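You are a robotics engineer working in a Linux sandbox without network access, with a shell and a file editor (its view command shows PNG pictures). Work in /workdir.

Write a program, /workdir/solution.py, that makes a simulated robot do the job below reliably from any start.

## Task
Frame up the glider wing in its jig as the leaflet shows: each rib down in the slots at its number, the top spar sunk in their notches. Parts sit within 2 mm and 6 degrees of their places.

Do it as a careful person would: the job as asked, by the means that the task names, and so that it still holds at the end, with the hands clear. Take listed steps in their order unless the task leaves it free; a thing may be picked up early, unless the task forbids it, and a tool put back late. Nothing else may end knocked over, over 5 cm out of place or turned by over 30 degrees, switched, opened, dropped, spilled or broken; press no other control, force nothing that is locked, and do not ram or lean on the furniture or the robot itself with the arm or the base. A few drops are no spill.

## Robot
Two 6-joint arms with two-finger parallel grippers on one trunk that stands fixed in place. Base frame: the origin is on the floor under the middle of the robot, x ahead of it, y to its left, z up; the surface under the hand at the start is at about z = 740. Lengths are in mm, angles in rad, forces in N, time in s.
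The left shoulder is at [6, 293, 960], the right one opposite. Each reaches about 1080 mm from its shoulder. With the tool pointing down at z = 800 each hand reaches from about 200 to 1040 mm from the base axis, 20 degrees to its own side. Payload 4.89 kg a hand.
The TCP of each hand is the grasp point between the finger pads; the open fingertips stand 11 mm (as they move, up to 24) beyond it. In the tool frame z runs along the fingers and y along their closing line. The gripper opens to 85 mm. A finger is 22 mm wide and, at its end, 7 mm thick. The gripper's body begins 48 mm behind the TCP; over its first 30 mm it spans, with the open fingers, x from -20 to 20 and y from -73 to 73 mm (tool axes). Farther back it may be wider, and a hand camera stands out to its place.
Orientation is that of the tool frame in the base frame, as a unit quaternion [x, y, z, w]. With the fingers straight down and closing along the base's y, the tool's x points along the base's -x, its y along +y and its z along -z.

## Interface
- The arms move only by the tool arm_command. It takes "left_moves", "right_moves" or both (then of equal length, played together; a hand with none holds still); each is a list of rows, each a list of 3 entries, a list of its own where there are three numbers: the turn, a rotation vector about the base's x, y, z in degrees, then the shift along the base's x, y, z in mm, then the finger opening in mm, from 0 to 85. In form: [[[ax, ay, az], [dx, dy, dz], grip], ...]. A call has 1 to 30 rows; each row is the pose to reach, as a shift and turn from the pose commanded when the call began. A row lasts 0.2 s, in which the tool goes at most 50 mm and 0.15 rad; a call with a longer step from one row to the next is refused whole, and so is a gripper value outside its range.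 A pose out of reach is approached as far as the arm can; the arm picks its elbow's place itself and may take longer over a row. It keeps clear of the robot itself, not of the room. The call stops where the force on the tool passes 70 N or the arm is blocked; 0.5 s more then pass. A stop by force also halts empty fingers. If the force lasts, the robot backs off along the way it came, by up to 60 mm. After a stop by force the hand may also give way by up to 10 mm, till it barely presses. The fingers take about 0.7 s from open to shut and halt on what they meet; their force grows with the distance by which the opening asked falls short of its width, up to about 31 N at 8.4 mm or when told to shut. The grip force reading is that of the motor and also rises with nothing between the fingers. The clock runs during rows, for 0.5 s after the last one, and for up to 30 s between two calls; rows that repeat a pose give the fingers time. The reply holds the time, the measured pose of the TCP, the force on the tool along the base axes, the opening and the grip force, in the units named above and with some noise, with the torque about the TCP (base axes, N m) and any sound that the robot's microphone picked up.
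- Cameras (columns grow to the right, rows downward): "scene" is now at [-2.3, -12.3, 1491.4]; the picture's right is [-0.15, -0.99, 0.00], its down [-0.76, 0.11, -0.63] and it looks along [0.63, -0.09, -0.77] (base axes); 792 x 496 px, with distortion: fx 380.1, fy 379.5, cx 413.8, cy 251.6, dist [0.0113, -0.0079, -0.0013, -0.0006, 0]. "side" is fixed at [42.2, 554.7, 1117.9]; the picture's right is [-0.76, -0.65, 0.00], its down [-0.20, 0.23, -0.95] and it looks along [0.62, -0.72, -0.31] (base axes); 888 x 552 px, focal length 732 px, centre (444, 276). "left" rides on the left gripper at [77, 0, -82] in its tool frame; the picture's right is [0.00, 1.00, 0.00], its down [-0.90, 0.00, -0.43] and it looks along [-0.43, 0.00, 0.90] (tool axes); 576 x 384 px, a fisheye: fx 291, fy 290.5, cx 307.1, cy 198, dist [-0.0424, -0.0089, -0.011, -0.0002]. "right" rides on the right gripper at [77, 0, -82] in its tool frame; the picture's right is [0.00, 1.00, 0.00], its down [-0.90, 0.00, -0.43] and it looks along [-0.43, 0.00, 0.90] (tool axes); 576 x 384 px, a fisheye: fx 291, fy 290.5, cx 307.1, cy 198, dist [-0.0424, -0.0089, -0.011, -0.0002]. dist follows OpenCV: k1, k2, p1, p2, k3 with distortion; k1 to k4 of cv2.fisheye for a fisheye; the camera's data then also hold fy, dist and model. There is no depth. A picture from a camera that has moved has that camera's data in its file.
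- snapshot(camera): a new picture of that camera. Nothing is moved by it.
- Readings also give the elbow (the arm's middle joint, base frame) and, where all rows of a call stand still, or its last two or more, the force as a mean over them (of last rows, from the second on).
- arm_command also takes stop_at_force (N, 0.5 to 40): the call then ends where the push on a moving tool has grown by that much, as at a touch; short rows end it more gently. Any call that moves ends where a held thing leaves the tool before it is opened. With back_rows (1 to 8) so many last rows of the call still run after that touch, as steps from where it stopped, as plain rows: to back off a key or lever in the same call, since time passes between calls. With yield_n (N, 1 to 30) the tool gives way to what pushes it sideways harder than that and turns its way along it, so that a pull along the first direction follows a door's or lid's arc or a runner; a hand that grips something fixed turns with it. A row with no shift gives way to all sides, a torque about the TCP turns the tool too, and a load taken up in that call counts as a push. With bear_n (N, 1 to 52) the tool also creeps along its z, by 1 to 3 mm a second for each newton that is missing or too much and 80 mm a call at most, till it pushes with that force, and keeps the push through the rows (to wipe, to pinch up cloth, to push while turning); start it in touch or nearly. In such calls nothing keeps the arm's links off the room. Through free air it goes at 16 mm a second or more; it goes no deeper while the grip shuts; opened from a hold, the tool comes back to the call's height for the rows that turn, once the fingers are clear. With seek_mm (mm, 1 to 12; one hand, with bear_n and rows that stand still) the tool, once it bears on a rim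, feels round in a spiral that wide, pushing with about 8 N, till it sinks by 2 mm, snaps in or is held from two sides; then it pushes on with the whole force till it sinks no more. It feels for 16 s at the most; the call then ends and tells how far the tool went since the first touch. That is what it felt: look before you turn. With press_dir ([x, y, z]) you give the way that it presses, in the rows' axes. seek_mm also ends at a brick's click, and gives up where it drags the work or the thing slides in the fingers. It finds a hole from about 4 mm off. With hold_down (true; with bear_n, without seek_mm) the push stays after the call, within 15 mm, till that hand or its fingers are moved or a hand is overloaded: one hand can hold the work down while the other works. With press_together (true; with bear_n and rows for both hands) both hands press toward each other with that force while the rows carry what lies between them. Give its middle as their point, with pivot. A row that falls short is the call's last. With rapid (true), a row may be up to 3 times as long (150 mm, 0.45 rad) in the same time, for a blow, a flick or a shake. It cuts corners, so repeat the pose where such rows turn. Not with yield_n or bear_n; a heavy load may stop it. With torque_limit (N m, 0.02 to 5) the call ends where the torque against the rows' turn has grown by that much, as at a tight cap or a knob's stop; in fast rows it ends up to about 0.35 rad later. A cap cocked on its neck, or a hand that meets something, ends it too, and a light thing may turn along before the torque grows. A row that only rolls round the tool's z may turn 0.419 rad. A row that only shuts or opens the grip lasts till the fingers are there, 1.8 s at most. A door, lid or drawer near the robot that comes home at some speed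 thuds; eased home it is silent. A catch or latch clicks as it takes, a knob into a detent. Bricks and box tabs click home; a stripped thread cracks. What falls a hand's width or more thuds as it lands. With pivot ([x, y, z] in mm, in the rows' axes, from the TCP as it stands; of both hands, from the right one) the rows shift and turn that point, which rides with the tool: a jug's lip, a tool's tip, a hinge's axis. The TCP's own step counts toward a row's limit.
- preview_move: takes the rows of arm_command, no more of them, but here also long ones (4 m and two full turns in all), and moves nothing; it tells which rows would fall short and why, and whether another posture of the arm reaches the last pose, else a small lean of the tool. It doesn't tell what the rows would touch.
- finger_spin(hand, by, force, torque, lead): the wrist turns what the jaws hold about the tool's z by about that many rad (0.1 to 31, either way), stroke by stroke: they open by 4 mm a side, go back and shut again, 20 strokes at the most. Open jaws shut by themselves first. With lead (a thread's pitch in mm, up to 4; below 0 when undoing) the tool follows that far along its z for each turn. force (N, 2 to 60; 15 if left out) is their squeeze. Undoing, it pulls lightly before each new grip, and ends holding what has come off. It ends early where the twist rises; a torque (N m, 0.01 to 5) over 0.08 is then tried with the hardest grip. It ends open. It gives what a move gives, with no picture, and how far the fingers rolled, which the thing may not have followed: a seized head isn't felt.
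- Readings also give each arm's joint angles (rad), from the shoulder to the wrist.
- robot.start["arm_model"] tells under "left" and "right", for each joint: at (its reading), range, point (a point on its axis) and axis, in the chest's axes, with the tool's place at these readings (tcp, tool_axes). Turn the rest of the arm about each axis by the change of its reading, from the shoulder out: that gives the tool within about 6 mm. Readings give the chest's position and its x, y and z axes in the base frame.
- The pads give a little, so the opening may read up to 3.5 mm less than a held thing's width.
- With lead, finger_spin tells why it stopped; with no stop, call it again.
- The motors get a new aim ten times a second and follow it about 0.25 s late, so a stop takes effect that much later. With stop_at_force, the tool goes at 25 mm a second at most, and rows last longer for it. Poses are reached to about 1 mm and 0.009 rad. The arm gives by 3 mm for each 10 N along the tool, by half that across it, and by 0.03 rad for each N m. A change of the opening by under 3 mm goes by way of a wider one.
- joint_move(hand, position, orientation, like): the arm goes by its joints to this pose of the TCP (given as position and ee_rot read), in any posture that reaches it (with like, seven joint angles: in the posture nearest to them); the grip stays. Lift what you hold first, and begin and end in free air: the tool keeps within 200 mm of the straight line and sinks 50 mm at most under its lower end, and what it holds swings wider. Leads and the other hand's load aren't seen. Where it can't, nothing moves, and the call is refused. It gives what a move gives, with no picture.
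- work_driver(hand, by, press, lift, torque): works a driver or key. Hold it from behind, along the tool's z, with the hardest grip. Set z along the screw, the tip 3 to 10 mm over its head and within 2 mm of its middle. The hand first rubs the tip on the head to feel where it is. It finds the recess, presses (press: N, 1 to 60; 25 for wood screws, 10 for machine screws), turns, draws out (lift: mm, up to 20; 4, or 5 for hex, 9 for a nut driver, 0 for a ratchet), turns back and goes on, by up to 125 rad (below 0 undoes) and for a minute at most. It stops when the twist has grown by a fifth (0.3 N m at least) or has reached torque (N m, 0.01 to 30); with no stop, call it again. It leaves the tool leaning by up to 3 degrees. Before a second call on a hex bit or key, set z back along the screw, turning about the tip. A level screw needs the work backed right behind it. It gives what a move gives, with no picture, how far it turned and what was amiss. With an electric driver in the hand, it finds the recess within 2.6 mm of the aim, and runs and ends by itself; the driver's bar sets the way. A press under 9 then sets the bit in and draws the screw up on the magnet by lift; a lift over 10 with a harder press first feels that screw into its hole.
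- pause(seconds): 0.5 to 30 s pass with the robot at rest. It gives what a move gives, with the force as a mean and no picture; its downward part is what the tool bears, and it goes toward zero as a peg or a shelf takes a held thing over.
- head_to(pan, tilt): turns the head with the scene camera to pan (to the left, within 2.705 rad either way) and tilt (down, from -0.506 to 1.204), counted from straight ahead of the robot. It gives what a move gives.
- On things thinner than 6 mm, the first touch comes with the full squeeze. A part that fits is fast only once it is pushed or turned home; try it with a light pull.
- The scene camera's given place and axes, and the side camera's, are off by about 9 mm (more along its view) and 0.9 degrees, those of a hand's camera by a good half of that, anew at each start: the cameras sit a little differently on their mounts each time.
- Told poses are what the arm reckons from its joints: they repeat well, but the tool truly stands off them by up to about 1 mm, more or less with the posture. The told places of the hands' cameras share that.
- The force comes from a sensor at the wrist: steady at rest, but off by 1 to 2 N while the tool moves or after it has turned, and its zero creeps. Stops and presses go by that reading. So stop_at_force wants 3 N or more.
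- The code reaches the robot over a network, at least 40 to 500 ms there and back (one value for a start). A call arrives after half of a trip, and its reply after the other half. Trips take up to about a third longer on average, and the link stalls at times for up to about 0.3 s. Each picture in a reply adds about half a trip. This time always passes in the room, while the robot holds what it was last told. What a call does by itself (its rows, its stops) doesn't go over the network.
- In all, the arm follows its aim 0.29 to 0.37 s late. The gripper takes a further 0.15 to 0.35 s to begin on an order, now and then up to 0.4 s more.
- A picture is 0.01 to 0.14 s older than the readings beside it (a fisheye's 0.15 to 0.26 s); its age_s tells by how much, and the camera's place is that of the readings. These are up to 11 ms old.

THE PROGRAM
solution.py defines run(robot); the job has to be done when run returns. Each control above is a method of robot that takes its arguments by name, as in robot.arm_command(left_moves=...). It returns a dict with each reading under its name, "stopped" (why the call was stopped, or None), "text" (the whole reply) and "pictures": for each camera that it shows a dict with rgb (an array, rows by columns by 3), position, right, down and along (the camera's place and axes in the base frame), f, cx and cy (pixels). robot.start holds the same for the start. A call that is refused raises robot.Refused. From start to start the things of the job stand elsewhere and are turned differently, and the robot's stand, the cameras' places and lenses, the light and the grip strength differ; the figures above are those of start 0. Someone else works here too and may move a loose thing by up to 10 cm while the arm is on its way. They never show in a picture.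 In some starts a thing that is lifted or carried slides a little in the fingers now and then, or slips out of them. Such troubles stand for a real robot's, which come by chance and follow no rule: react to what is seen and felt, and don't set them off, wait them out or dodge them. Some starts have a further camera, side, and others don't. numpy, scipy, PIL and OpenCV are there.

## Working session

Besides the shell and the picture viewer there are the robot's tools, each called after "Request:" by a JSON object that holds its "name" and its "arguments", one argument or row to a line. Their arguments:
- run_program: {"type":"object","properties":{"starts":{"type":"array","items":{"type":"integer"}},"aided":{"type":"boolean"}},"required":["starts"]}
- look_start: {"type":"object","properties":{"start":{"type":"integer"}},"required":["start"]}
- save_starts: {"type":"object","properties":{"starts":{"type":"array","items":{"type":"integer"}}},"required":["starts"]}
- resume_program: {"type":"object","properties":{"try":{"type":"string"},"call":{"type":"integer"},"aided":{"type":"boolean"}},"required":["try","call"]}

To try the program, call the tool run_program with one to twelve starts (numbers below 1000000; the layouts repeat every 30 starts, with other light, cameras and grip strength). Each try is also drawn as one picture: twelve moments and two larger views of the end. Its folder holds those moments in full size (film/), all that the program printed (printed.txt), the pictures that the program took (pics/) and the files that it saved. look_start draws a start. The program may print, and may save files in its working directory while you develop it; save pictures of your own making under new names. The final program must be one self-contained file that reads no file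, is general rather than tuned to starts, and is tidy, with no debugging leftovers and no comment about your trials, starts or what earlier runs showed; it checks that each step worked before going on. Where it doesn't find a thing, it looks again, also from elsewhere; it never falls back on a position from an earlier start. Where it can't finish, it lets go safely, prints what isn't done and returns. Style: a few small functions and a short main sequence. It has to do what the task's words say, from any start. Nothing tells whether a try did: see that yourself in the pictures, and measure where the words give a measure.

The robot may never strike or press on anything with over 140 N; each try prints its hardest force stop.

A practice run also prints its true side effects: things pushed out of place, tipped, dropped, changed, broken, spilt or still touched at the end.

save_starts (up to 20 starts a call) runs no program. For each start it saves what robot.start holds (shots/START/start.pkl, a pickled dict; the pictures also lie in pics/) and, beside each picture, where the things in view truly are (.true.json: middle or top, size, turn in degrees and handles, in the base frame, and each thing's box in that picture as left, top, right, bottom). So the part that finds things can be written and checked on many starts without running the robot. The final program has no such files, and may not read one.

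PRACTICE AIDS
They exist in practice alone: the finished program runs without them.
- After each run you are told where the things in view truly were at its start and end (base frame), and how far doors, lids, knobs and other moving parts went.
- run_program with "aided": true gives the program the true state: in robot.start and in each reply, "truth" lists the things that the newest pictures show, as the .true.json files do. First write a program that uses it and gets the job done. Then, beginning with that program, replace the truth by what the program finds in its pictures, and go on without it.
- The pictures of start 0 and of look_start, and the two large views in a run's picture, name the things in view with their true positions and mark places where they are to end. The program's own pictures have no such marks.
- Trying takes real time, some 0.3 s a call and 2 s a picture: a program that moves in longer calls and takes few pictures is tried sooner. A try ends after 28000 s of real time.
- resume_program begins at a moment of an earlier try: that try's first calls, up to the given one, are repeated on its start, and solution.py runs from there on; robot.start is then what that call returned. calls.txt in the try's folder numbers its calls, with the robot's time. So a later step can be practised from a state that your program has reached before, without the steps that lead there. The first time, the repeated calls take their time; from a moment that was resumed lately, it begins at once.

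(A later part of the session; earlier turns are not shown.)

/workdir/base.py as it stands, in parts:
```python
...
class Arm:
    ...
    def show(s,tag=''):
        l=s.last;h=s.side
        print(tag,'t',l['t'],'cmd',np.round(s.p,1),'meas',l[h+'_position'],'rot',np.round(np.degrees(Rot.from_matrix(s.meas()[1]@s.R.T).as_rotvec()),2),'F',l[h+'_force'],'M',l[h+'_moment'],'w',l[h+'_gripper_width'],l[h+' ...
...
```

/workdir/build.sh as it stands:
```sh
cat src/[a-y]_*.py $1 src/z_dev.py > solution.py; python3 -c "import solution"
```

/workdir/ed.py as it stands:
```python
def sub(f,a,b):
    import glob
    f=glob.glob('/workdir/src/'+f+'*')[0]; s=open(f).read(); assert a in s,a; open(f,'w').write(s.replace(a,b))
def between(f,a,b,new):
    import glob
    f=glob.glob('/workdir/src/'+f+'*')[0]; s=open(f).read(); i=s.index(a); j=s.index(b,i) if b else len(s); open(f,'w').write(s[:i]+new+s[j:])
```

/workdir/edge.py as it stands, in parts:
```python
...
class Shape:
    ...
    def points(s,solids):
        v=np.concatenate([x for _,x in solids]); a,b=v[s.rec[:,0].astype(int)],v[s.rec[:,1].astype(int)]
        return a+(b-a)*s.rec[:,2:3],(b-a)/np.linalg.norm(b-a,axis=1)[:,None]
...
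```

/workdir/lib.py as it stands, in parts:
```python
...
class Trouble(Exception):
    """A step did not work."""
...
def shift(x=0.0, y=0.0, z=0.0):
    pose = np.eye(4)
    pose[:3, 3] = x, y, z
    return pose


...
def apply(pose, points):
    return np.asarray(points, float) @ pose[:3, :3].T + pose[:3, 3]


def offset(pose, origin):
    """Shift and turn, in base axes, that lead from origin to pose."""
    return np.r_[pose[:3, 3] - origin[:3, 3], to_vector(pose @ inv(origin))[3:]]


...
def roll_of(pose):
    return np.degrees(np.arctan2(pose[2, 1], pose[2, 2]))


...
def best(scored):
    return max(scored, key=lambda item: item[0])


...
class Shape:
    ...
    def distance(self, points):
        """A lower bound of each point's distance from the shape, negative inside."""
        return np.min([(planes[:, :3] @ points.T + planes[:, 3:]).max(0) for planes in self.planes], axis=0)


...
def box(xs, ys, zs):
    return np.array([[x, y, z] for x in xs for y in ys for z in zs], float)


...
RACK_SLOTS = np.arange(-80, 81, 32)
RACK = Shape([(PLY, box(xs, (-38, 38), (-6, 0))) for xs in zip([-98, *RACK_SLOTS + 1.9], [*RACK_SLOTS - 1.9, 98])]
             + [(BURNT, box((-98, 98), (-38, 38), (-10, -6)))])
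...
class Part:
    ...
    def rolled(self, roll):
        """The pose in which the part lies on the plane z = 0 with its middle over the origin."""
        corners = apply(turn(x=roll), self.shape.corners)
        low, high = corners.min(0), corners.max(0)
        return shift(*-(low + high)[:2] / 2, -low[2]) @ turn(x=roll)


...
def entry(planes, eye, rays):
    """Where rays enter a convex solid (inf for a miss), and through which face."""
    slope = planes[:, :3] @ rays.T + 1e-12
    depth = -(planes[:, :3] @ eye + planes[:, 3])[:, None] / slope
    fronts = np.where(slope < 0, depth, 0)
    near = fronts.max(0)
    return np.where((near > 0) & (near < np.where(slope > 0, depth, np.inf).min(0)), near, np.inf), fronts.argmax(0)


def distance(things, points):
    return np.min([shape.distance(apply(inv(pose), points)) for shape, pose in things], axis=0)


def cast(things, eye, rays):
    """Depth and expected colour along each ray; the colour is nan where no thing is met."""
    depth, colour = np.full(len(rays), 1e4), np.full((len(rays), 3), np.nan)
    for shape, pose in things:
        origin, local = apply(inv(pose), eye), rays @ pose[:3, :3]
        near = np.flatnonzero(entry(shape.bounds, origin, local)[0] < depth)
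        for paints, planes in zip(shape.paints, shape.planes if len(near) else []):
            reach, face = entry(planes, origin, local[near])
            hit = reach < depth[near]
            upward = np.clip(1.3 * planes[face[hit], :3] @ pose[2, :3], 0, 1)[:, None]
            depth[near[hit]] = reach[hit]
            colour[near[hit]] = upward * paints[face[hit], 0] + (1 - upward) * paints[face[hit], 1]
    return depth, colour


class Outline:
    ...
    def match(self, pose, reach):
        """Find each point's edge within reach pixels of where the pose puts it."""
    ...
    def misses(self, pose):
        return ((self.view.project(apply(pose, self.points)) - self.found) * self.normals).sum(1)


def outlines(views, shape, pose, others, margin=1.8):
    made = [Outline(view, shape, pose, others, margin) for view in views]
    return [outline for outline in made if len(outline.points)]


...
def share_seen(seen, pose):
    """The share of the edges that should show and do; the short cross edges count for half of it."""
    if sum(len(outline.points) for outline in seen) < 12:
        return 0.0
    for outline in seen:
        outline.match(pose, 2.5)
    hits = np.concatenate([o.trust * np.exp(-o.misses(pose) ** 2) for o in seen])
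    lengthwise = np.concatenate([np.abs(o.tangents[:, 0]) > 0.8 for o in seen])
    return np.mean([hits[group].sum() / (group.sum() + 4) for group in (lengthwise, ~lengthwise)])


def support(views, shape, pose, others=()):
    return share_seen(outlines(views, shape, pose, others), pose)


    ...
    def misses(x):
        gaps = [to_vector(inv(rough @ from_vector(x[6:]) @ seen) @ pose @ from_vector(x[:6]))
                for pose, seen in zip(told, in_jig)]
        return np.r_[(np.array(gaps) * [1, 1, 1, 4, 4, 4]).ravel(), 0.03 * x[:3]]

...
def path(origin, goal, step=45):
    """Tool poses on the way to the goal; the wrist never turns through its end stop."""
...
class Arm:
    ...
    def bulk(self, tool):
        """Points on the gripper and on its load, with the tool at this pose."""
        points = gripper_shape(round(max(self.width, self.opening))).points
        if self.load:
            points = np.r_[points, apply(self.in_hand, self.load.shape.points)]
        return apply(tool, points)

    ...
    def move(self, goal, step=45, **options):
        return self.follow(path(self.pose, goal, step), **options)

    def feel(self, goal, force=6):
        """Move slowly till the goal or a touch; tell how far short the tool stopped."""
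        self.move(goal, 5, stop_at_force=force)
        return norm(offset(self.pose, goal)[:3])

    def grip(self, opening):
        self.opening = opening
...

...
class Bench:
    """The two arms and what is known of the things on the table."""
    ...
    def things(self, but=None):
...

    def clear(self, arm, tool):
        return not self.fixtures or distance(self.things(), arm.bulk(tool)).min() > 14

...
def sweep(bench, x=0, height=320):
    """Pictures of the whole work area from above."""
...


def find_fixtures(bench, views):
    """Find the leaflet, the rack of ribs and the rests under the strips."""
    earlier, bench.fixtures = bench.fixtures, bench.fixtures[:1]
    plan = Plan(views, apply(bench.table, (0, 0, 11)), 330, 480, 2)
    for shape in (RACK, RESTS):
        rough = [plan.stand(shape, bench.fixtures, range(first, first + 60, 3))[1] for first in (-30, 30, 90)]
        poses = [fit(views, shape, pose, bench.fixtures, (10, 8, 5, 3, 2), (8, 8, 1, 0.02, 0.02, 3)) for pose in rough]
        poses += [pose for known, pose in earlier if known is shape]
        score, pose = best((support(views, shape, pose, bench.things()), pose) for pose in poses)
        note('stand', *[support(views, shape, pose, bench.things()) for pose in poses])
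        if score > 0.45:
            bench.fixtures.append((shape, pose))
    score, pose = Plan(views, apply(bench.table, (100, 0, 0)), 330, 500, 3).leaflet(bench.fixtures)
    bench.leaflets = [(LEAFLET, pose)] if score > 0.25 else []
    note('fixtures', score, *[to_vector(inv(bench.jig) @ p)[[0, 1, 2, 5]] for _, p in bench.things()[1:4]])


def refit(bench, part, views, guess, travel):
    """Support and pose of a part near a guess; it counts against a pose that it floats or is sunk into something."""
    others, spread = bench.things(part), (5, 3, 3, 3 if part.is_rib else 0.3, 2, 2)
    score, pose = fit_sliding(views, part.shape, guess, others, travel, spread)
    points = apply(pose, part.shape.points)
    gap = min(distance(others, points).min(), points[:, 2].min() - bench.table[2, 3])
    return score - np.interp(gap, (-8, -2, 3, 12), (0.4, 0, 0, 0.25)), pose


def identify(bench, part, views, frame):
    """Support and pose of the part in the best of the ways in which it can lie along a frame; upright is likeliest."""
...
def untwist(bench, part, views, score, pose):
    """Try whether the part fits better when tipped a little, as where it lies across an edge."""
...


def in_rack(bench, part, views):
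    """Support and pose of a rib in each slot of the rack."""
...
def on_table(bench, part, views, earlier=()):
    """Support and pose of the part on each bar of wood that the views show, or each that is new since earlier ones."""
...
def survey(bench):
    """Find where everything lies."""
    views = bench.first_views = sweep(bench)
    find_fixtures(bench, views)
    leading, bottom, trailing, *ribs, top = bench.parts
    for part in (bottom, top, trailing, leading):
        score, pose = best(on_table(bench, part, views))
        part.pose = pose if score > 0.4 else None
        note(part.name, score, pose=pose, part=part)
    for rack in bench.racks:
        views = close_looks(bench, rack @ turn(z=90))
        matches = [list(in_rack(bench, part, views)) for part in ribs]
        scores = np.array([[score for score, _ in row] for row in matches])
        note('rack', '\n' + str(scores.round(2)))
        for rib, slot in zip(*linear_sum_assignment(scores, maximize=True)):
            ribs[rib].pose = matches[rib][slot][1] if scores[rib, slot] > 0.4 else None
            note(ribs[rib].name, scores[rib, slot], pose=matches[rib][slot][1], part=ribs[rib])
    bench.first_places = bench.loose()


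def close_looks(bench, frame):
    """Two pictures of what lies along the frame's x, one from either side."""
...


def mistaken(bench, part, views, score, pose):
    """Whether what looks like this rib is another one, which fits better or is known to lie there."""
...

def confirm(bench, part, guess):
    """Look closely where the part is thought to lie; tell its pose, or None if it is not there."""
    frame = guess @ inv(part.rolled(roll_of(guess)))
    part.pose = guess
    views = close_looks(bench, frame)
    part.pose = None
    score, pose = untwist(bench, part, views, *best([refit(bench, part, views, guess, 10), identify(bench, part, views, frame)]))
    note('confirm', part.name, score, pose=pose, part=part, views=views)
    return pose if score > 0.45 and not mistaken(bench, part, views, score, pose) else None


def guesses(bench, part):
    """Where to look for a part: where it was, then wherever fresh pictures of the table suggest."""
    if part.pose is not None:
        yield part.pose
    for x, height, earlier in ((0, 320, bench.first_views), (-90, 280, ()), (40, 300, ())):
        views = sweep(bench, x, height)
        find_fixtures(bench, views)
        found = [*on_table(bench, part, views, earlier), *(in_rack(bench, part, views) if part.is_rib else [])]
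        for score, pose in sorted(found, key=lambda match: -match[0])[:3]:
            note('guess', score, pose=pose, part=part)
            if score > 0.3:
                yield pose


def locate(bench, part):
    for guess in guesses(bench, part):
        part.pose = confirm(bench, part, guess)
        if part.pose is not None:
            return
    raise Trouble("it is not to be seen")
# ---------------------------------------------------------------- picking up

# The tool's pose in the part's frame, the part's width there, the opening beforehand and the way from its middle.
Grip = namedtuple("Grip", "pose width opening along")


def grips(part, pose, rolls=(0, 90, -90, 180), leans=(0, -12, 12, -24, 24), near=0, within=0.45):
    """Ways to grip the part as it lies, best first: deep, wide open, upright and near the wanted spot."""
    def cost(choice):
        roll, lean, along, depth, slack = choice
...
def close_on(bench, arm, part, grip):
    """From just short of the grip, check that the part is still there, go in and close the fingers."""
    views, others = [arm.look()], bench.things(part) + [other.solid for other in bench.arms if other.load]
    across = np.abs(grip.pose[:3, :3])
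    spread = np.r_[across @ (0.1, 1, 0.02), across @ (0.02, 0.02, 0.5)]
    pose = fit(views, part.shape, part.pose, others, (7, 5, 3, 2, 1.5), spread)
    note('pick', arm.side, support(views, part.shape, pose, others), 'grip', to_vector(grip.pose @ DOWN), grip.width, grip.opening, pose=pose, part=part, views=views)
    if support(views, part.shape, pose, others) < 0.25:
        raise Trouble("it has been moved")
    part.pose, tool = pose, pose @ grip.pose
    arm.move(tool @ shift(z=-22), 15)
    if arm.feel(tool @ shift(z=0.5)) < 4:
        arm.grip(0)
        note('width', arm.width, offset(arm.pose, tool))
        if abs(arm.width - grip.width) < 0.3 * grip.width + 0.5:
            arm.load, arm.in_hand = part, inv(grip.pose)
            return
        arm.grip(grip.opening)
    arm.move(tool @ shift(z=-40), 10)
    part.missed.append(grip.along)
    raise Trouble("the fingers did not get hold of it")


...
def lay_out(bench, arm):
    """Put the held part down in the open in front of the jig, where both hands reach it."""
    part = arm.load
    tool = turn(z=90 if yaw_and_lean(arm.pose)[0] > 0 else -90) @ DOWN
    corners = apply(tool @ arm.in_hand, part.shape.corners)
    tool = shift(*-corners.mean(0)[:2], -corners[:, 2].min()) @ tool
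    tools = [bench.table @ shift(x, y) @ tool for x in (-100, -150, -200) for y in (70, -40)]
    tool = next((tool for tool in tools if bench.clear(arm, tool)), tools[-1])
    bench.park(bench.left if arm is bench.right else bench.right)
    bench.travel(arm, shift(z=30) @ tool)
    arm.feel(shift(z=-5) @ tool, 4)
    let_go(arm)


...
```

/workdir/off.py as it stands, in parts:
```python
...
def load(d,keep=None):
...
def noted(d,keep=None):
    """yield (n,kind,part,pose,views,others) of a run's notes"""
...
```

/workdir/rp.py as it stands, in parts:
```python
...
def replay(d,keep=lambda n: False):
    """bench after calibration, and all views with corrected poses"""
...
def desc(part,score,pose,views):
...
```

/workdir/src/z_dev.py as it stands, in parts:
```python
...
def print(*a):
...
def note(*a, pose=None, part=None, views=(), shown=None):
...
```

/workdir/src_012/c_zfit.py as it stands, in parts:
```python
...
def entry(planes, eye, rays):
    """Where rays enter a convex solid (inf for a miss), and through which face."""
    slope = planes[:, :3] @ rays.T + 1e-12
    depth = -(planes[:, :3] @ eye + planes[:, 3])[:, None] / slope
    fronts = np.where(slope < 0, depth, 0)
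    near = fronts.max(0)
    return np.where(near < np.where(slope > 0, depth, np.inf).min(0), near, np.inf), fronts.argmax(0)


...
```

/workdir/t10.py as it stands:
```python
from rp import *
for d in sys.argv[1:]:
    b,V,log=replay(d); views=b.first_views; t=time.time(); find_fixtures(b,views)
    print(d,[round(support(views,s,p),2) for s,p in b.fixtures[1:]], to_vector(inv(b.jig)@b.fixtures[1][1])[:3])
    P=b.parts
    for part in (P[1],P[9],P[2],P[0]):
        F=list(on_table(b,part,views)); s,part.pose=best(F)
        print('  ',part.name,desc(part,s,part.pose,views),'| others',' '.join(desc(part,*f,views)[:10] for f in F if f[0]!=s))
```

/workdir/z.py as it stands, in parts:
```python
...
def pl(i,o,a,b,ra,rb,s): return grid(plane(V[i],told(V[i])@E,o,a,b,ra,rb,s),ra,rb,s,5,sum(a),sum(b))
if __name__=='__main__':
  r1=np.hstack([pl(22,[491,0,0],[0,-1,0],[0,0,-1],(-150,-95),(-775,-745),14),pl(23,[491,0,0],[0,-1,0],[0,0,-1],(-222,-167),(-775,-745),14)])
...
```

View /workdir/pics/a.png

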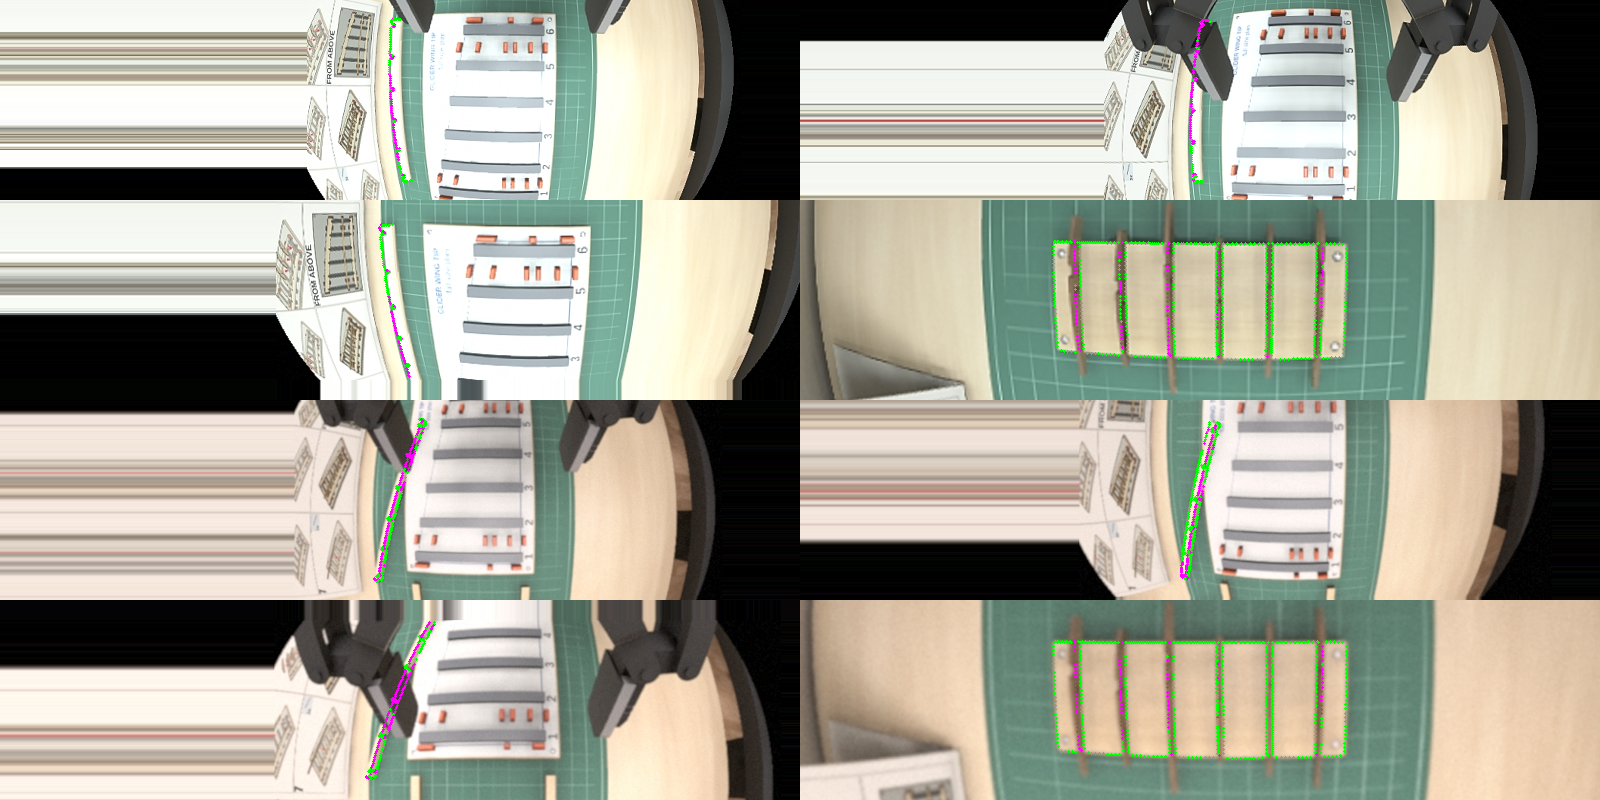

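```bash
cd /workdir && python3 - <<'E'
from ed import *
sub('c_zfit','''np.where((near > 0) & (near < np.where(slope > 0, depth, np.inf).min(0)), near, np.inf)''','''np.where(near < np.where(slope > 0, depth, np.inf).min(0), near, np.inf)''')
sub('c_zfit','hit = reach < depth[near]','hit = (reach > 0) & (reach < depth[near])')
E
OMP_NUM_THREADS=1 python3 t10.py 013_89 013_74 013_61 013_65 013_60 013_72 > o0 & OMP_NUM_THREADS=1 python3 t10.py 013_73 013_77 013_82 013_86 013_62 013_66 > o1; wait; cat o0 o1 | grep -E "^013|leading|false 0... @"; free -m
cat > t12.py <<'E'
from rp import *
# re-run the close-look identification on noted confirms
for arg in sys.argv[1:]:
    d,ns=arg.split(':'); ns=list(map(int,ns.split(',')))
    b,V,log=replay(d); del V,log
    for n,kind,part,pose,views,others in noted('runs/'+d.replace('_','_start'),lambda n:n in ns):
        if kind!='confirm': continue
        b.fixtures=others; t=time.time()
        frame = pose @ inv(part.rolled(roll_of(pose)))
        s,p=best([refit(b, part, views, pose, 10), identify(b, part, views, frame)]); s2,p2=untwist(b,part,views,s,p)
        print(d,n,part.name,desc(part,s,p,views),'->',desc(part,s2,p2,views),[round(float(support([v],part.shape,p2,others)),2) for v in views],round(time.time()-t,1))
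E
OMP_NUM_THREADS=1 python3 t12.py 013_74:45,53,117 013_89:45 013_72:45 013_86:272,286,299,317,343,373,377,429
```

```text
013_89 [np.float64(0.79), np.float64(0.73)] [  31.5  -261.86   -9.71]
   leading edge false 0.49 @[820.4 -143.5 747.3] h-91 r-90 | others TRUE  0.47 false 0.36 false 0.27
013_74 [np.float64(0.78), np.float64(0.8)] [  32.71 -261.35   -8.9 ]
   leading edge TRUE  0.63 @[731.5 -43.4 760.7] h-107 r-0 e[-1.5 1.6 3.7] | others false 0.10 false 0.13 false 0.33
013_61 [np.float64(0.78), np.float64(0.59)] [  32.52 -262.36   -9.79]
   leading edge TRUE  0.87 @[688.4 46.0 761.5] h177 r-0 e[0.4 -0.0 2.5] | others false 0.30 false 0.24 false 0.34
013_65 [np.float64(0.8), np.float64(0.68)] [  31.94 -262.21   -8.65]
   leading edge TRUE  0.88 @[619.5 38.1 760.2] h168 r0 e[-0.5 1.1 1.2] | others false 0.20 false 0.34 false 0.24
013_60 [np.float64(0.79), np.float64(0.63)] [  32.65 -261.9    -9.39]
   leading edge TRUE  0.70 @[560.4 -83.9 761.4] h173 r-0 e[0.4 0.1 2.4] | others false 0.30 false 0.21 false 0.24
013_72 [np.float64(0.78), np.float64(0.7)] [  32.11 -262.21   -9.22]
   leading edge TRUE  0.62 @[793.8 -93.1 758.4] h72 r1 e[0.8 0.9 2.4] | others false 0.24 false 0.18 false 0.45
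013_73 [np.float64(0.77), np.float64(0.8)] [  31.43 -261.74   -9.41]
   leading edge TRUE  0.85 @[762.1 -87.2 761.6] h84 r-1 e[-1.9 -0.2 2.6] | others false 0.29 false 0.25 false 0.26
013_77 [np.float64(0.78), np.float64(0.83)] [  31.89 -261.79  -10.31]
   leading edge TRUE  0.71 @[684.2 -44.9 760.8] h-3 r-0 e[-1.8 0.1 1.8] | others false 0.37 false 0.45 false 0.47
013_82 [np.float64(0.8), np.float64(0.67)] [  31.65 -261.99   -9.02]
   leading edge TRUE  0.67 @[736.9 -22.6 749.5] h-85 r-0 e[-1.1 1.4 2.5] | others false 0.40 false 0.29 false 0.18
013_86 [np.float64(0.79), np.float64(0.81)] [  31.65 -261.78   -9.91]
   leading edge TRUE  0.43 @[460.7 -144.3 754.9] h56 r-0 e[-0.3 -0.3 0.9] | others false 0.31 false 0.20 false 0.34
013_62 [np.float64(0.8), np.float64(0.66)] [  31.96 -261.76   -9.16]
   leading edge TRUE  0.83 @[587.9 86.0 760.7] h-179 r0 e[-0.1 0.0 1.7] | others false 0.22 false 0.50 false 0.50
013_66 [np.float64(0.79)] [  32.57 -261.82  -10.05]
   leading edge TRUE  0.56 @[626.5 110.2 760.9] h-0 r0 e[0.5 1.2 1.9] | others false 0.21 false 0.28 false 0.28
               total        used        free      shared  buff/cache   available
Mem:            3984         348        2867          13         991        3636
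Swap:              0           0           0
013_74 45 leading edge TRUE  0.48 @[731.6 -45.0 759.7] h-107 r-2 e[-1.4 -0.0 2.7] -> TRUE  0.66 @[732.2 -43.9 758.3] h-107 r-13 e[-0.8 1.1 1.3] [0.62, 0.79] 3.0
013_74 53 leading edge TRUE  0.45 @[731.5 -44.7 759.7] h-107 r-2 e[-1.5 0.3 2.7] -> TRUE  0.63 @[732.1 -43.7 758.2] h-107 r-14 e[-0.9 1.3 1.2] [0.61, 0.75] 2.9
013_74 117 leading edge TRUE  0.43 @[730.8 -46.5 760.7] h-107 r-1 e[-2.2 -1.5 3.7] -> TRUE  0.65 @[731.9 -44.1 758.6] h-107 r-13 e[-1.1 0.9 1.6] [0.6, 0.8] 2.8
013_89 45 leading edge false 0.41 @[828.5 -51.7 742.7] h89 r153 -> false 0.41 @[828.5 -51.7 742.7] h89 r153 [0.52, 0.49] 1.6
013_72 45 leading edge TRUE  0.54 @[794.5 -93.5 758.7] h72 r3 e[1.5 0.5 2.7] -> TRUE  0.55 @[793.1 -93.5 758.0] h71 r14 e[0.1 0.5 2.0] [0.53, 0.69] 2.8
013_86 272 rib 6 TRUE  0.83 @[603.2 -320.5 752.0] h72 r-90 e[-0.8 -0.5 1.0] -> TRUE  0.83 @[603.2 -320.5 752.0] h72 r-90 e[-0.8 -0.5 1.0] [0.78, 0.8] 1.5
013_86 286 rib 6 TRUE  0.50 @[445.3 -17.2 742.4] h93 r-95 e[-0.7 -0.2 1.4] -> TRUE  0.50 @[445.3 -17.2 742.4] h93 r-95 e[-0.7 -0.2 1.4] [0.41, 0.56] 1.5
013_86 299 rib 6 false 0.29 @[450.3 -31.0 749.2] h-86 r89 e[-3.7 -15.0 8.2] -> false 0.39 @[452.7 -29.1 742.5] h-87 r82 e[-1.3 -13.1 1.5] [0.46, 0.56] 1.5
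013_86 317 rib 6 false 0.48 @[581.9 -347.9 742.5] h-90 r90 -> false 0.48 @[581.9 -347.9 742.5] h-90 r90 [0.0, 0.0] 1.0
013_86 343 rib 6 false 0.32 @[715.3 -327.1 740.9] h-89 r-90 -> false 0.32 @[715.3 -327.1 740.9] h-89 r-90 [0.3, 0.28] 1.0
013_86 373 rib 6 false 0.64 @[713.0 -346.5 741.1] h-89 r92 -> false 0.64 @[713.0 -346.5 741.1] h-89 r92 [0.36, 0.64] 1.0
013_86 377 rib 6 false 0.57 @[712.5 -346.0 740.4] h-90 r93 -> false 0.57 @[712.5 -346.0 740.4] h-90 r93 [0.4, 0.62] 1.0
013_86 429 rib 6 false 0.55 @[543.3 -348.5 743.2] h-89 r90 -> false 0.55 @[543.3 -348.5 743.2] h-89 r90 [0.41, 0.5] 0.9
```

```bash
cd /workdir && python3 - <<'E'
from ed import *
sub('e_','''        if score > 0.45:
            bench.fixtures''','''        if score > 0.3:
            bench.fixtures''')
E
cat > t13.py <<'E'
from rp import *
def feats(views,part,pose,others):
    seen=outlines(views,part.shape,pose,others)
    if not seen: return 'none'
    for o in seen: o.match(pose,2.5)
    hits=np.concatenate([o.trust*np.exp(-o.misses(pose)**2) for o in seen]); L=np.concatenate([abs(o.tangents[:,0])>0.8 for o in seen])
    x=np.concatenate([o.points[:,0] for o in seen])-part.middle[0]; end=abs(x)>part.length/2-3
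    # chance level: the same edges slid along
    ch=[]
    for dx in (-12,-8,8,12):
        p=pose@shift(dx)
        for o in seen: o.match(p,2.5)
        ch.append(np.concatenate([o.trust*np.exp(-o.misses(p)**2) for o in seen])[~L].mean())
    m=lambda g: f'{hits[g].sum()/max(1,g.sum()):.2f}/{g.sum()}'
    return f'L {m(L)} C {m(~L)} ends {m(~L&end&(x>0))} {m(~L&end&(x<0))} chance {np.mean(ch):.2f} in {np.mean(distance(others,apply(pose,part.shape.points))<-0.7):.2f}'
if __name__=='__main__':
  for d in sys.argv[1:]:
    b,V,log=replay(d); views=b.first_views; find_fixtures(b,views); P=b.parts
    for part in (P[1],P[9],P[2],P[0]):
        F=list(on_table(b,part,views)); s,part.pose=best(F)
        for s,p in F:
            D=desc(part,s,p,views)
            if (s>0.38 and 'false' in D) or ('TRUE' in D and s<0.7): print(d,part.name[:5],D[:10],f'r{roll_of(p):.0f}',feats(sorted(views,key=lambda v:norm(v.eye-p[:3,3]))[:3],part,p,b.things(part)))
E
OMP_NUM_THREADS=1 python3 t13.py 013_89 013_74 013_61 013_65 013_60 013_72 > o0 & OMP_NUM_THREADS=1 python3 t13.py 013_73 013_77 013_82 013_86 013_62 013_66 > o1; wait; cat o0 o1 | sort -k3,3 -k2,2
```

```text
013_62 botto TRUE  0.65 r0 L 0.83/701 C 0.58/20 ends 0.88/10 0.27/10 chance 0.21 in 0.00
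013_72 botto TRUE  0.68 r0 L 0.76/582 C 0.72/22 ends 0.75/10 0.69/12 chance 0.17 in 0.00
013_77 botto TRUE  0.61 r0 L 0.78/726 C 0.52/25 ends 0.23/13 0.83/12 chance 0.13 in 0.00
013_82 botto TRUE  0.66 r0 L 0.74/663 C 0.70/22 ends 0.75/12 0.63/10 chance 0.15 in 0.00
013_86 botto TRUE  0.66 r-0 L 0.83/680 C 0.59/20 ends 0.29/10 0.89/10 chance 0.18 in 0.00
013_89 botto TRUE  0.62 r-0 L 0.84/594 C 0.49/22 ends 0.02/10 0.88/12 chance 0.14 in 0.00
013_72 leadi TRUE  0.62 r1 L 0.63/487 C 0.62/194 ends 0.37/31 0.78/11 chance 0.23 in 0.00
013_74 leadi TRUE  0.63 r-0 L 0.71/364 C 0.57/138 ends 0.36/11 0.85/33 chance 0.17 in 0.00
013_82 leadi TRUE  0.67 r-0 L 0.92/188 C 0.44/132 ends 0.96/8 0.89/15 chance 0.17 in 0.00
013_86 leadi TRUE  0.43 r-0 L 0.49/412 C 0.38/146 ends 0.48/16 0.21/22 chance 0.10 in 0.00
013_89 leadi TRUE  0.47 r0 L 0.38/215 C 0.58/149 ends 0.76/16 0.95/20 chance 0.19 in 0.00
013_66 trail TRUE  0.55 r1 L 0.83/777 C 0.75/231 ends 0.84/31 0.84/18 chance 0.21 in 0.00
013_72 trail TRUE  0.69 r1 L 0.69/760 C 0.69/235 ends 0.83/30 0.88/18 chance 0.17 in 0.00
013_86 trail TRUE  0.67 r1 L 0.70/752 C 0.66/234 ends 0.68/30 0.87/18 chance 0.18 in 0.00
013_61 botto false 0.38 r0 L 0.27/486 C 0.59/21 ends 0.43/12 0.81/9 chance 0.11 in 0.00
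013_61 botto false 0.46 r0 L 0.54/655 C 0.46/22 ends 0.73/12 0.13/10 chance 0.16 in 0.04
013_62 botto false 0.44 r-0 L 0.65/703 C 0.28/28 ends 0.06/11 0.42/17 chance 0.09 in 0.00
013_62 botto false 0.49 r-0 L 0.61/577 C 0.54/28 ends 0.67/22 0.07/6 chance 0.14 in 0.00
013_65 botto false 0.46 r0 L 0.29/501 C 0.73/24 ends 0.54/12 0.93/12 chance 0.25 in 0.00
013_65 botto false 0.51 r0 L 0.54/507 C 0.63/13 ends 0.96/6 0.35/7 chance 0.23 in 0.00
013_66 botto false 0.40 r0 L 0.26/614 C 0.63/25 ends 0.58/13 0.68/12 chance 0.18 in 0.00
013_72 botto false 0.42 r0 L 0.57/615 C 0.32/28 ends 0.22/22 0.69/6 chance 0.13 in 0.00
013_72 botto false 0.52 r-0 L 0.56/546 C 0.77/21 ends 0.89/14 0.52/7 chance 0.18 in 0.00
013_77 botto false 0.41 r-0 L 0.79/512 C 0.31/16 ends 0.66/3 0.23/13 chance 0.15 in 0.04
013_82 botto false 0.47 r0 L 0.52/537 C 0.48/27 ends 0.61/21 0.02/6 chance 0.31 in 0.00
013_89 botto false 0.49 r-0 L 0.67/671 C 0.56/27 ends 0.23/15 0.97/12 chance 0.15 in 0.00
013_89 botto false 0.51 r-0 L 0.66/678 C 0.55/19 ends 0.93/6 0.37/13 chance 0.21 in 0.02
013_62 leadi false 0.50 r-0 L 0.88/179 C 0.15/128 ends 0.06/8 0.14/29 chance 0.12 in 0.00
013_62 leadi false 0.50 r0 L 0.87/117 C 0.13/132 ends 0.10/8 0.11/27 chance 0.11 in 0.00
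013_72 leadi false 0.45 r-90 L 0.62/415 C 0.35/87 ends 0.50/9 0.30/31 chance 0.17 in 0.02
013_77 leadi false 0.45 r153 L 0.69/492 C 0.29/61 ends 0.09/13 0.76/21 chance 0.18 in 0.01
013_77 leadi false 0.47 r0 L 0.90/227 C 0.15/154 ends 0.06/21 0.11/20 chance 0.15 in 0.00
013_82 leadi false 0.40 r-89 L 0.85/416 C 0.38/86 ends 0.07/9 0.56/28 chance 0.23 in 0.00
013_89 leadi false 0.49 r-90 L 0.75/456 C 0.32/91 ends 0.26/14 0.46/28 chance 0.18 in 0.02
013_60 trail false 0.50 r-0 L 0.79/189 C 0.34/69 ends 0.10/11 0.53/10 chance 0.14 in 0.34
013_61 trail false 0.42 r0 L 0.33/677 C 0.54/216 ends 0.73/23 0.44/19 chance 0.19 in 0.00
013_61 trail false 0.44 r-0 L 0.84/246 C 0.38/88 ends 0.70/9 0.01/2 chance 0.13 in 0.18
013_62 trail false 0.42 r-0 L 0.79/507 C 0.16/99 ends 0.05/18 0.47/10 chance 0.17 in 0.16
013_62 trail false 0.42 r165 L 0.58/520 C 0.33/146 ends 0.83/14 0.04/13 chance 0.14 in 0.00
013_65 trail false 0.42 r-0 L 0.30/573 C 0.55/161 ends 0.35/21 0.25/16 chance 0.24 in 0.00
013_65 trail false 0.52 r0 L 0.94/232 C 0.28/71 ends 0.40/17 0.61/6 chance 0.21 in 0.32
013_66 trail false 0.42 r0 L 0.74/90 C 0.73/40 ends 0.00/0 0.69/14 chance 0.11 in 0.71
013_72 trail false 0.49 r0 L 0.73/632 C 0.27/128 ends 0.09/16 0.18/18 chance 0.16 in 0.05
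013_72 trail false 0.49 r165 L 0.82/221 C 0.25/83 ends 0.98/5 0.23/15 chance 0.20 in 0.03
013_73 trail false 0.38 r-0 L 0.38/603 C 0.44/182 ends 0.39/19 0.15/19 chance 0.21 in 0.00
013_73 trail false 0.39 r-0 L 0.65/437 C 0.15/119 ends 0.19/8 0.18/13 chance 0.11 in 0.00
013_74 trail false 0.64 r165 L 0.91/195 C 0.46/103 ends 0.47/8 0.15/19 chance 0.21 in 0.00
013_77 trail false 0.45 r-0 L 0.44/575 C 0.47/205 ends 0.59/23 0.01/13 chance 0.16 in 0.02
013_77 trail false 0.57 r-0 L 0.92/389 C 0.23/176 ends 0.36/17 0.09/19 chance 0.19 in 0.00
013_82 trail false 0.44 r165 L 0.72/679 C 0.33/122 ends 0.25/15 0.32/11 chance 0.18 in 0.07
013_82 trail false 0.65 r165 L 0.92/195 C 0.48/101 ends 0.40/10 0.13/12 chance 0.15 in 0.00
013_86 trail false 0.39 r0 L 0.57/435 C 0.22/143 ends 0.03/17 0.00/13 chance 0.20 in 0.00
013_89 trail false 0.50 r165 L 0.89/62 C 0.22/71 ends 0.02/8 0.25/12 chance 0.27 in 0.06
013_89 trail false 0.53 r-0 L 0.65/428 C 0.42/166 ends 0.45/17 0.62/14 chance 0.26 in 0.00
013_61 top s false 0.46 r0 L 0.54/655 C 0.46/22 ends 0.73/12 0.13/10 chance 0.16 in 0.04
013_62 top s TRUE  0.65 r0 L 0.83/701 C 0.58/20 ends 0.88/10 0.27/10 chance 0.21 in 0.00
013_62 top s false 0.39 r-0 L 0.49/705 C 0.56/19 ends 0.72/10 0.38/9 chance 0.16 in 0.04
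013_62 top s false 0.44 r-0 L 0.65/703 C 0.28/28 ends 0.06/11 0.42/17 chance 0.09 in 0.00
013_62 top s false 0.49 r-0 L 0.61/577 C 0.54/28 ends 0.67/22 0.07/6 chance 0.14 in 0.00
013_65 top s false 0.41 r-0 L 0.64/436 C 0.41/13 ends 0.65/7 0.14/6 chance 0.05 in 0.00
013_65 top s false 0.51 r0 L 0.54/507 C 0.63/13 ends 0.96/6 0.35/7 chance 0.23 in 0.00
013_72 top s TRUE  0.68 r0 L 0.76/582 C 0.72/22 ends 0.75/10 0.69/12 chance 0.17 in 0.00
013_72 top s false 0.42 r0 L 0.56/669 C 0.32/26 ends 0.56/14 0.04/12 chance 0.18 in 0.01
013_72 top s false 0.42 r0 L 0.57/615 C 0.32/28 ends 0.22/22 0.69/6 chance 0.13 in 0.00
013_72 top s false 0.52 r-0 L 0.56/546 C 0.77/21 ends 0.89/14 0.52/7 chance 0.18 in 0.00
013_77 top s TRUE  0.61 r0 L 0.78/726 C 0.52/25 ends 0.23/13 0.83/12 chance 0.13 in 0.00
013_77 top s false 0.41 r-0 L 0.79/512 C 0.31/16 ends 0.66/3 0.23/13 chance 0.15 in 0.04
013_82 top s TRUE  0.66 r0 L 0.74/663 C 0.70/22 ends 0.75/12 0.63/10 chance 0.15 in 0.00
013_82 top s false 0.47 r0 L 0.52/537 C 0.48/27 ends 0.61/21 0.02/6 chance 0.31 in 0.00
013_86 top s TRUE  0.66 r-0 L 0.83/680 C 0.59/20 ends 0.29/10 0.89/10 chance 0.18 in 0.00
013_86 top s false 0.50 r0 L 0.47/496 C 0.65/25 ends 0.45/12 0.85/13 chance 0.12 in 0.08
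013_89 top s TRUE  0.62 r-0 L 0.84/594 C 0.49/22 ends 0.02/10 0.88/12 chance 0.14 in 0.00
013_89 top s false 0.49 r-0 L 0.67/671 C 0.56/27 ends 0.23/15 0.97/12 chance 0.15 in 0.00
013_89 top s false 0.51 r-0 L 0.66/678 C 0.55/19 ends 0.93/6 0.37/13 chance 0.21 in 0.02
```

```bash
cd /workdir && cat > e4.py <<'E'
from ed import *
sub('b_','box(xs, (-38, 38), (-6, 0))','box(xs, (-38, 38), (-10, 0))')
sub('c_zfit','''    return np.mean([hits[group].sum() / (group.sum() + 4) for group in (lengthwise, ~lengthwise)])''','''    return np.sqrt(np.prod([(hits[group].sum() + 1.5) / (group.sum() + 5) for group in (lengthwise, ~lengthwise)]))''')
sub('c_zfit','the short cross edges count for half of it','the short cross edges count as much as the long ones')
sub('e_','''    return score - np.interp(gap, (-8, -2, 3, 12), (0.4, 0, 0, 0.25)), pose''','''    sunk = np.mean(distance(others, points + (0, 0, 1.5)) < -1.2)
    return score - sunk - np.interp(gap, (-8, -2, 3, 12), (0.4, 0, 0, 0.25)), pose''')
between('e_','def confirm(',None,'''def confirm(bench, part, guess):
    """Look closely where the part is thought to lie; tell its support and pose."""
    frame = guess @ inv(part.rolled(roll_of(guess)))
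    views = close_looks(bench, frame)
    found = [refit(bench, part, views, guess, 30), identify(bench, part, views, frame)]
    score, pose = untwist(bench, part, views, *best(found))
    note('confirm', part.name, score, pose=pose, part=part, views=views)
    return 0 if mistaken(bench, part, views, score, pose) else score, pose


def guesses(bench, part):
    """Rounds of places to look for a part: where it was, then wherever fresh pictures of the table suggest."""
    yield [] if part.pose is None else [part.pose]
    for x, height in ((0, 320), (-90, 280), (40, 300)):
        views = sweep(bench, x, height)
        find_fixtures(bench, views)
        found = [*on_table(bench, part, views), *(on_table(bench, part, views, bench.first_views) if x == 0 else [])]
        if part.is_rib and bench.racks:
            found.append(best(in_rack(bench, part, views)))
        places = []
        for score, pose in sorted(found, key=lambda match: -match[0]):
            note('guess', score, pose=pose, part=part)
            if score > 0.25 and all(norm(apply(pose, part.middle) - apply(other, part.middle)) > 15 for other in places):
                places.append(pose)
        yield places[:3]


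def locate(bench, part):
    """Find the part; the longer the search has taken, the less clearly it needs to show."""
    found = [(0, None)]
    for needed, places in zip((0.55, 0.48, 0.42, 0.36), guesses(bench, part)):
        for place in places:
            if best(found)[0] < 0.6:
                found.append(confirm(bench, part, place))
        if best(found)[0] > needed:
            part.pose = best(found)[1]
            return
    part.pose = None
    raise Trouble("it is not to be seen")
''')
sub('e_','''        part.pose = pose if score > 0.4 else None
        note(part.name''','''        part.pose = pose if score > 0.35 else None
        note(part.name''')
sub('f_','''    if arm.feel(tool @ shift(z=0.5)) < 4:
        arm.grip(0)''','''    arm.feel(tool @ shift(z=4 if abs(roll_of(pose)) > 45 else 0.5))
    depth = (inv(tool) @ arm.pose)[2, 3]
    if depth > -4:
        arm.grip(0)''')
sub('f_','part, inv(grip.pose)','part, inv(grip.pose @ shift(z=depth))')
sub('d_','''        """Move slowly till the goal or a touch; tell how far short the tool stopped."""
        self.move(goal, 5, stop_at_force=force)
        return norm(offset(self.pose, goal)[:3])''','''        """Move slowly till the goal or a touch."""
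        self.move(goal, 5, stop_at_force=force)''')
sub('e_','''    def clear(self, arm, tool):
        return not self.fixtures or distance(self.things(), arm.bulk(tool)).min() > 14''','''    def clear(self, arm, tool, margin=14):
        return not self.fixtures or distance(self.things(), arm.bulk(tool)).min() > margin''')
sub('f_','bench.clear(arm, tool))','bench.clear(arm, tool, 8))')
sub('f_','for x in (-100, -150, -200) for y in (70, -40)','for x in (-103, -150, -200) for y in (70, -40)')
E
python3 e4.py; cat > t14.py <<'E'
from rp import *
for d in sys.argv[1:]:
    b,V,log=replay(d); views=b.first_views; find_fixtures(b,views); P=b.parts
    for part in (P[1],P[9],P[2],P[0]):
        F=list(on_table(b,part,views)); s,part.pose=best(F)
        for s,p in F:
            D=desc(part,s,p,views); vs=sorted(views,key=lambda v:norm(v.eye-p[:3,3]))[:3]
            if part is not P[9] and s>0.25: print(part.name[:5],D[:5],s,*[share_seen(outlines(vs,part.shape,p,b.things(part),m),p) for m in (1.8,1.2,0.6)])
E
OMP_NUM_THREADS=1 python3 t14.py 013_89 013_74 013_61 013_65 013_60 013_72 > o0 & OMP_NUM_THREADS=1 python3 t14.py 013_73 013_77 013_82 013_86 013_62 013_66 > o1; wait; python3 - <<'E'
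import numpy as np
R=[l.split() for f in('o0','o1') for l in open(f)]
for p in('botto','trail','leadi'):
    for k in range(3):
        g=lambda lab: np.sort([float(r[2])-float(r[3])+float(r[3+k]) for r in R if r[0]==p and r[1]==lab]).round(2)
        print(p,k,'true',g('TRUE')[:5],np.median(g('TRUE')),'false',g('false')[-5:])
E
```

```text
botto 0 true [0.61 0.62 0.65 0.67 0.68] 0.76 false [0.5  0.5  0.53 0.53 0.54]
botto 1 true [0.56 0.57 0.61 0.62 0.64] 0.73 false [0.48 0.48 0.49 0.51 0.52]
botto 2 true [0.53 0.54 0.55 0.58 0.62] 0.68 false [0.47 0.47 0.48 0.5  0.5 ]
trail 0 true [0.56 0.67 0.69 0.71 0.74] 0.76 false [0.46 0.47 0.52 0.61 0.62]
trail 1 true [0.53 0.65 0.67 0.69 0.72] 0.74 false [0.43 0.45 0.52 0.6  0.63]
trail 2 true [0.51 0.64 0.66 0.68 0.7 ] 0.705 false [0.41 0.41 0.42 0.45 0.52]
leadi 0 true [0.43 0.47 0.62 0.63 0.63] 0.71 false [0.37 0.38 0.42 0.43 0.46]
leadi 1 true [0.44 0.47 0.6  0.62 0.64] 0.69 false [0.35 0.36 0.36 0.44 0.46]
leadi 2 true [0.43 0.45 0.54 0.58 0.58] 0.67 false [0.31 0.31 0.34 0.45 0.46]
```

```bash
cd /workdir && python3 - <<'E'
from ed import *
sub('e_','''    points = apply(pose, part.shape.points)
    gap =''','''    score = min(score, support(views, part.shape, pose, others, 0.6) + 0.05)
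    points = apply(pose, part.shape.points)
    gap =''')
sub('c_zfit','''def support(views, shape, pose, others=()):
    return share_seen(outlines(views, shape, pose, others), pose)''','''def support(views, shape, pose, others=(), margin=1.8):
    return share_seen(outlines(views, shape, pose, others, margin), pose)''')
E
cat > exp_drop.py <<'E'


import random
_DONE = set()
_watch, _install, _travel = watch, install, Bench.travel
def _drop(bench):
    h = bench.right; part = h.load; _DONE.add(part.name); h.load = None; h.grip(h.width + 5); h.load = part; note('DROP', part.name, h.pose[:3, 3]); h.grip(0)
def watch(bench, part):
    if part.name in HOVER and part.name not in _DONE: _drop(bench)
    _watch(bench, part)
def _trav(bench, arm, goal):
    if arm is bench.right and arm.load and arm.load.name in MID and arm.load.name not in _DONE:
        p = path(arm.pose, goal); p = p[random.randrange(len(p))].copy(); p[2, 3] = 840
        _travel(bench, arm, p); _drop(bench)
    _travel(bench, arm, goal)
Bench.travel = _trav
_n = [f'rib {k}' for k in range(1, 7)]; random.seed(); random.shuffle(_n)
HOVER, MID = _n[:1], _n[1:3] + [random.choice(['leading edge', 'trailing edge', 'top spar', 'bottom spar'])]
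E
sh build.sh exp_drop.py
```

```text
(no output)
```

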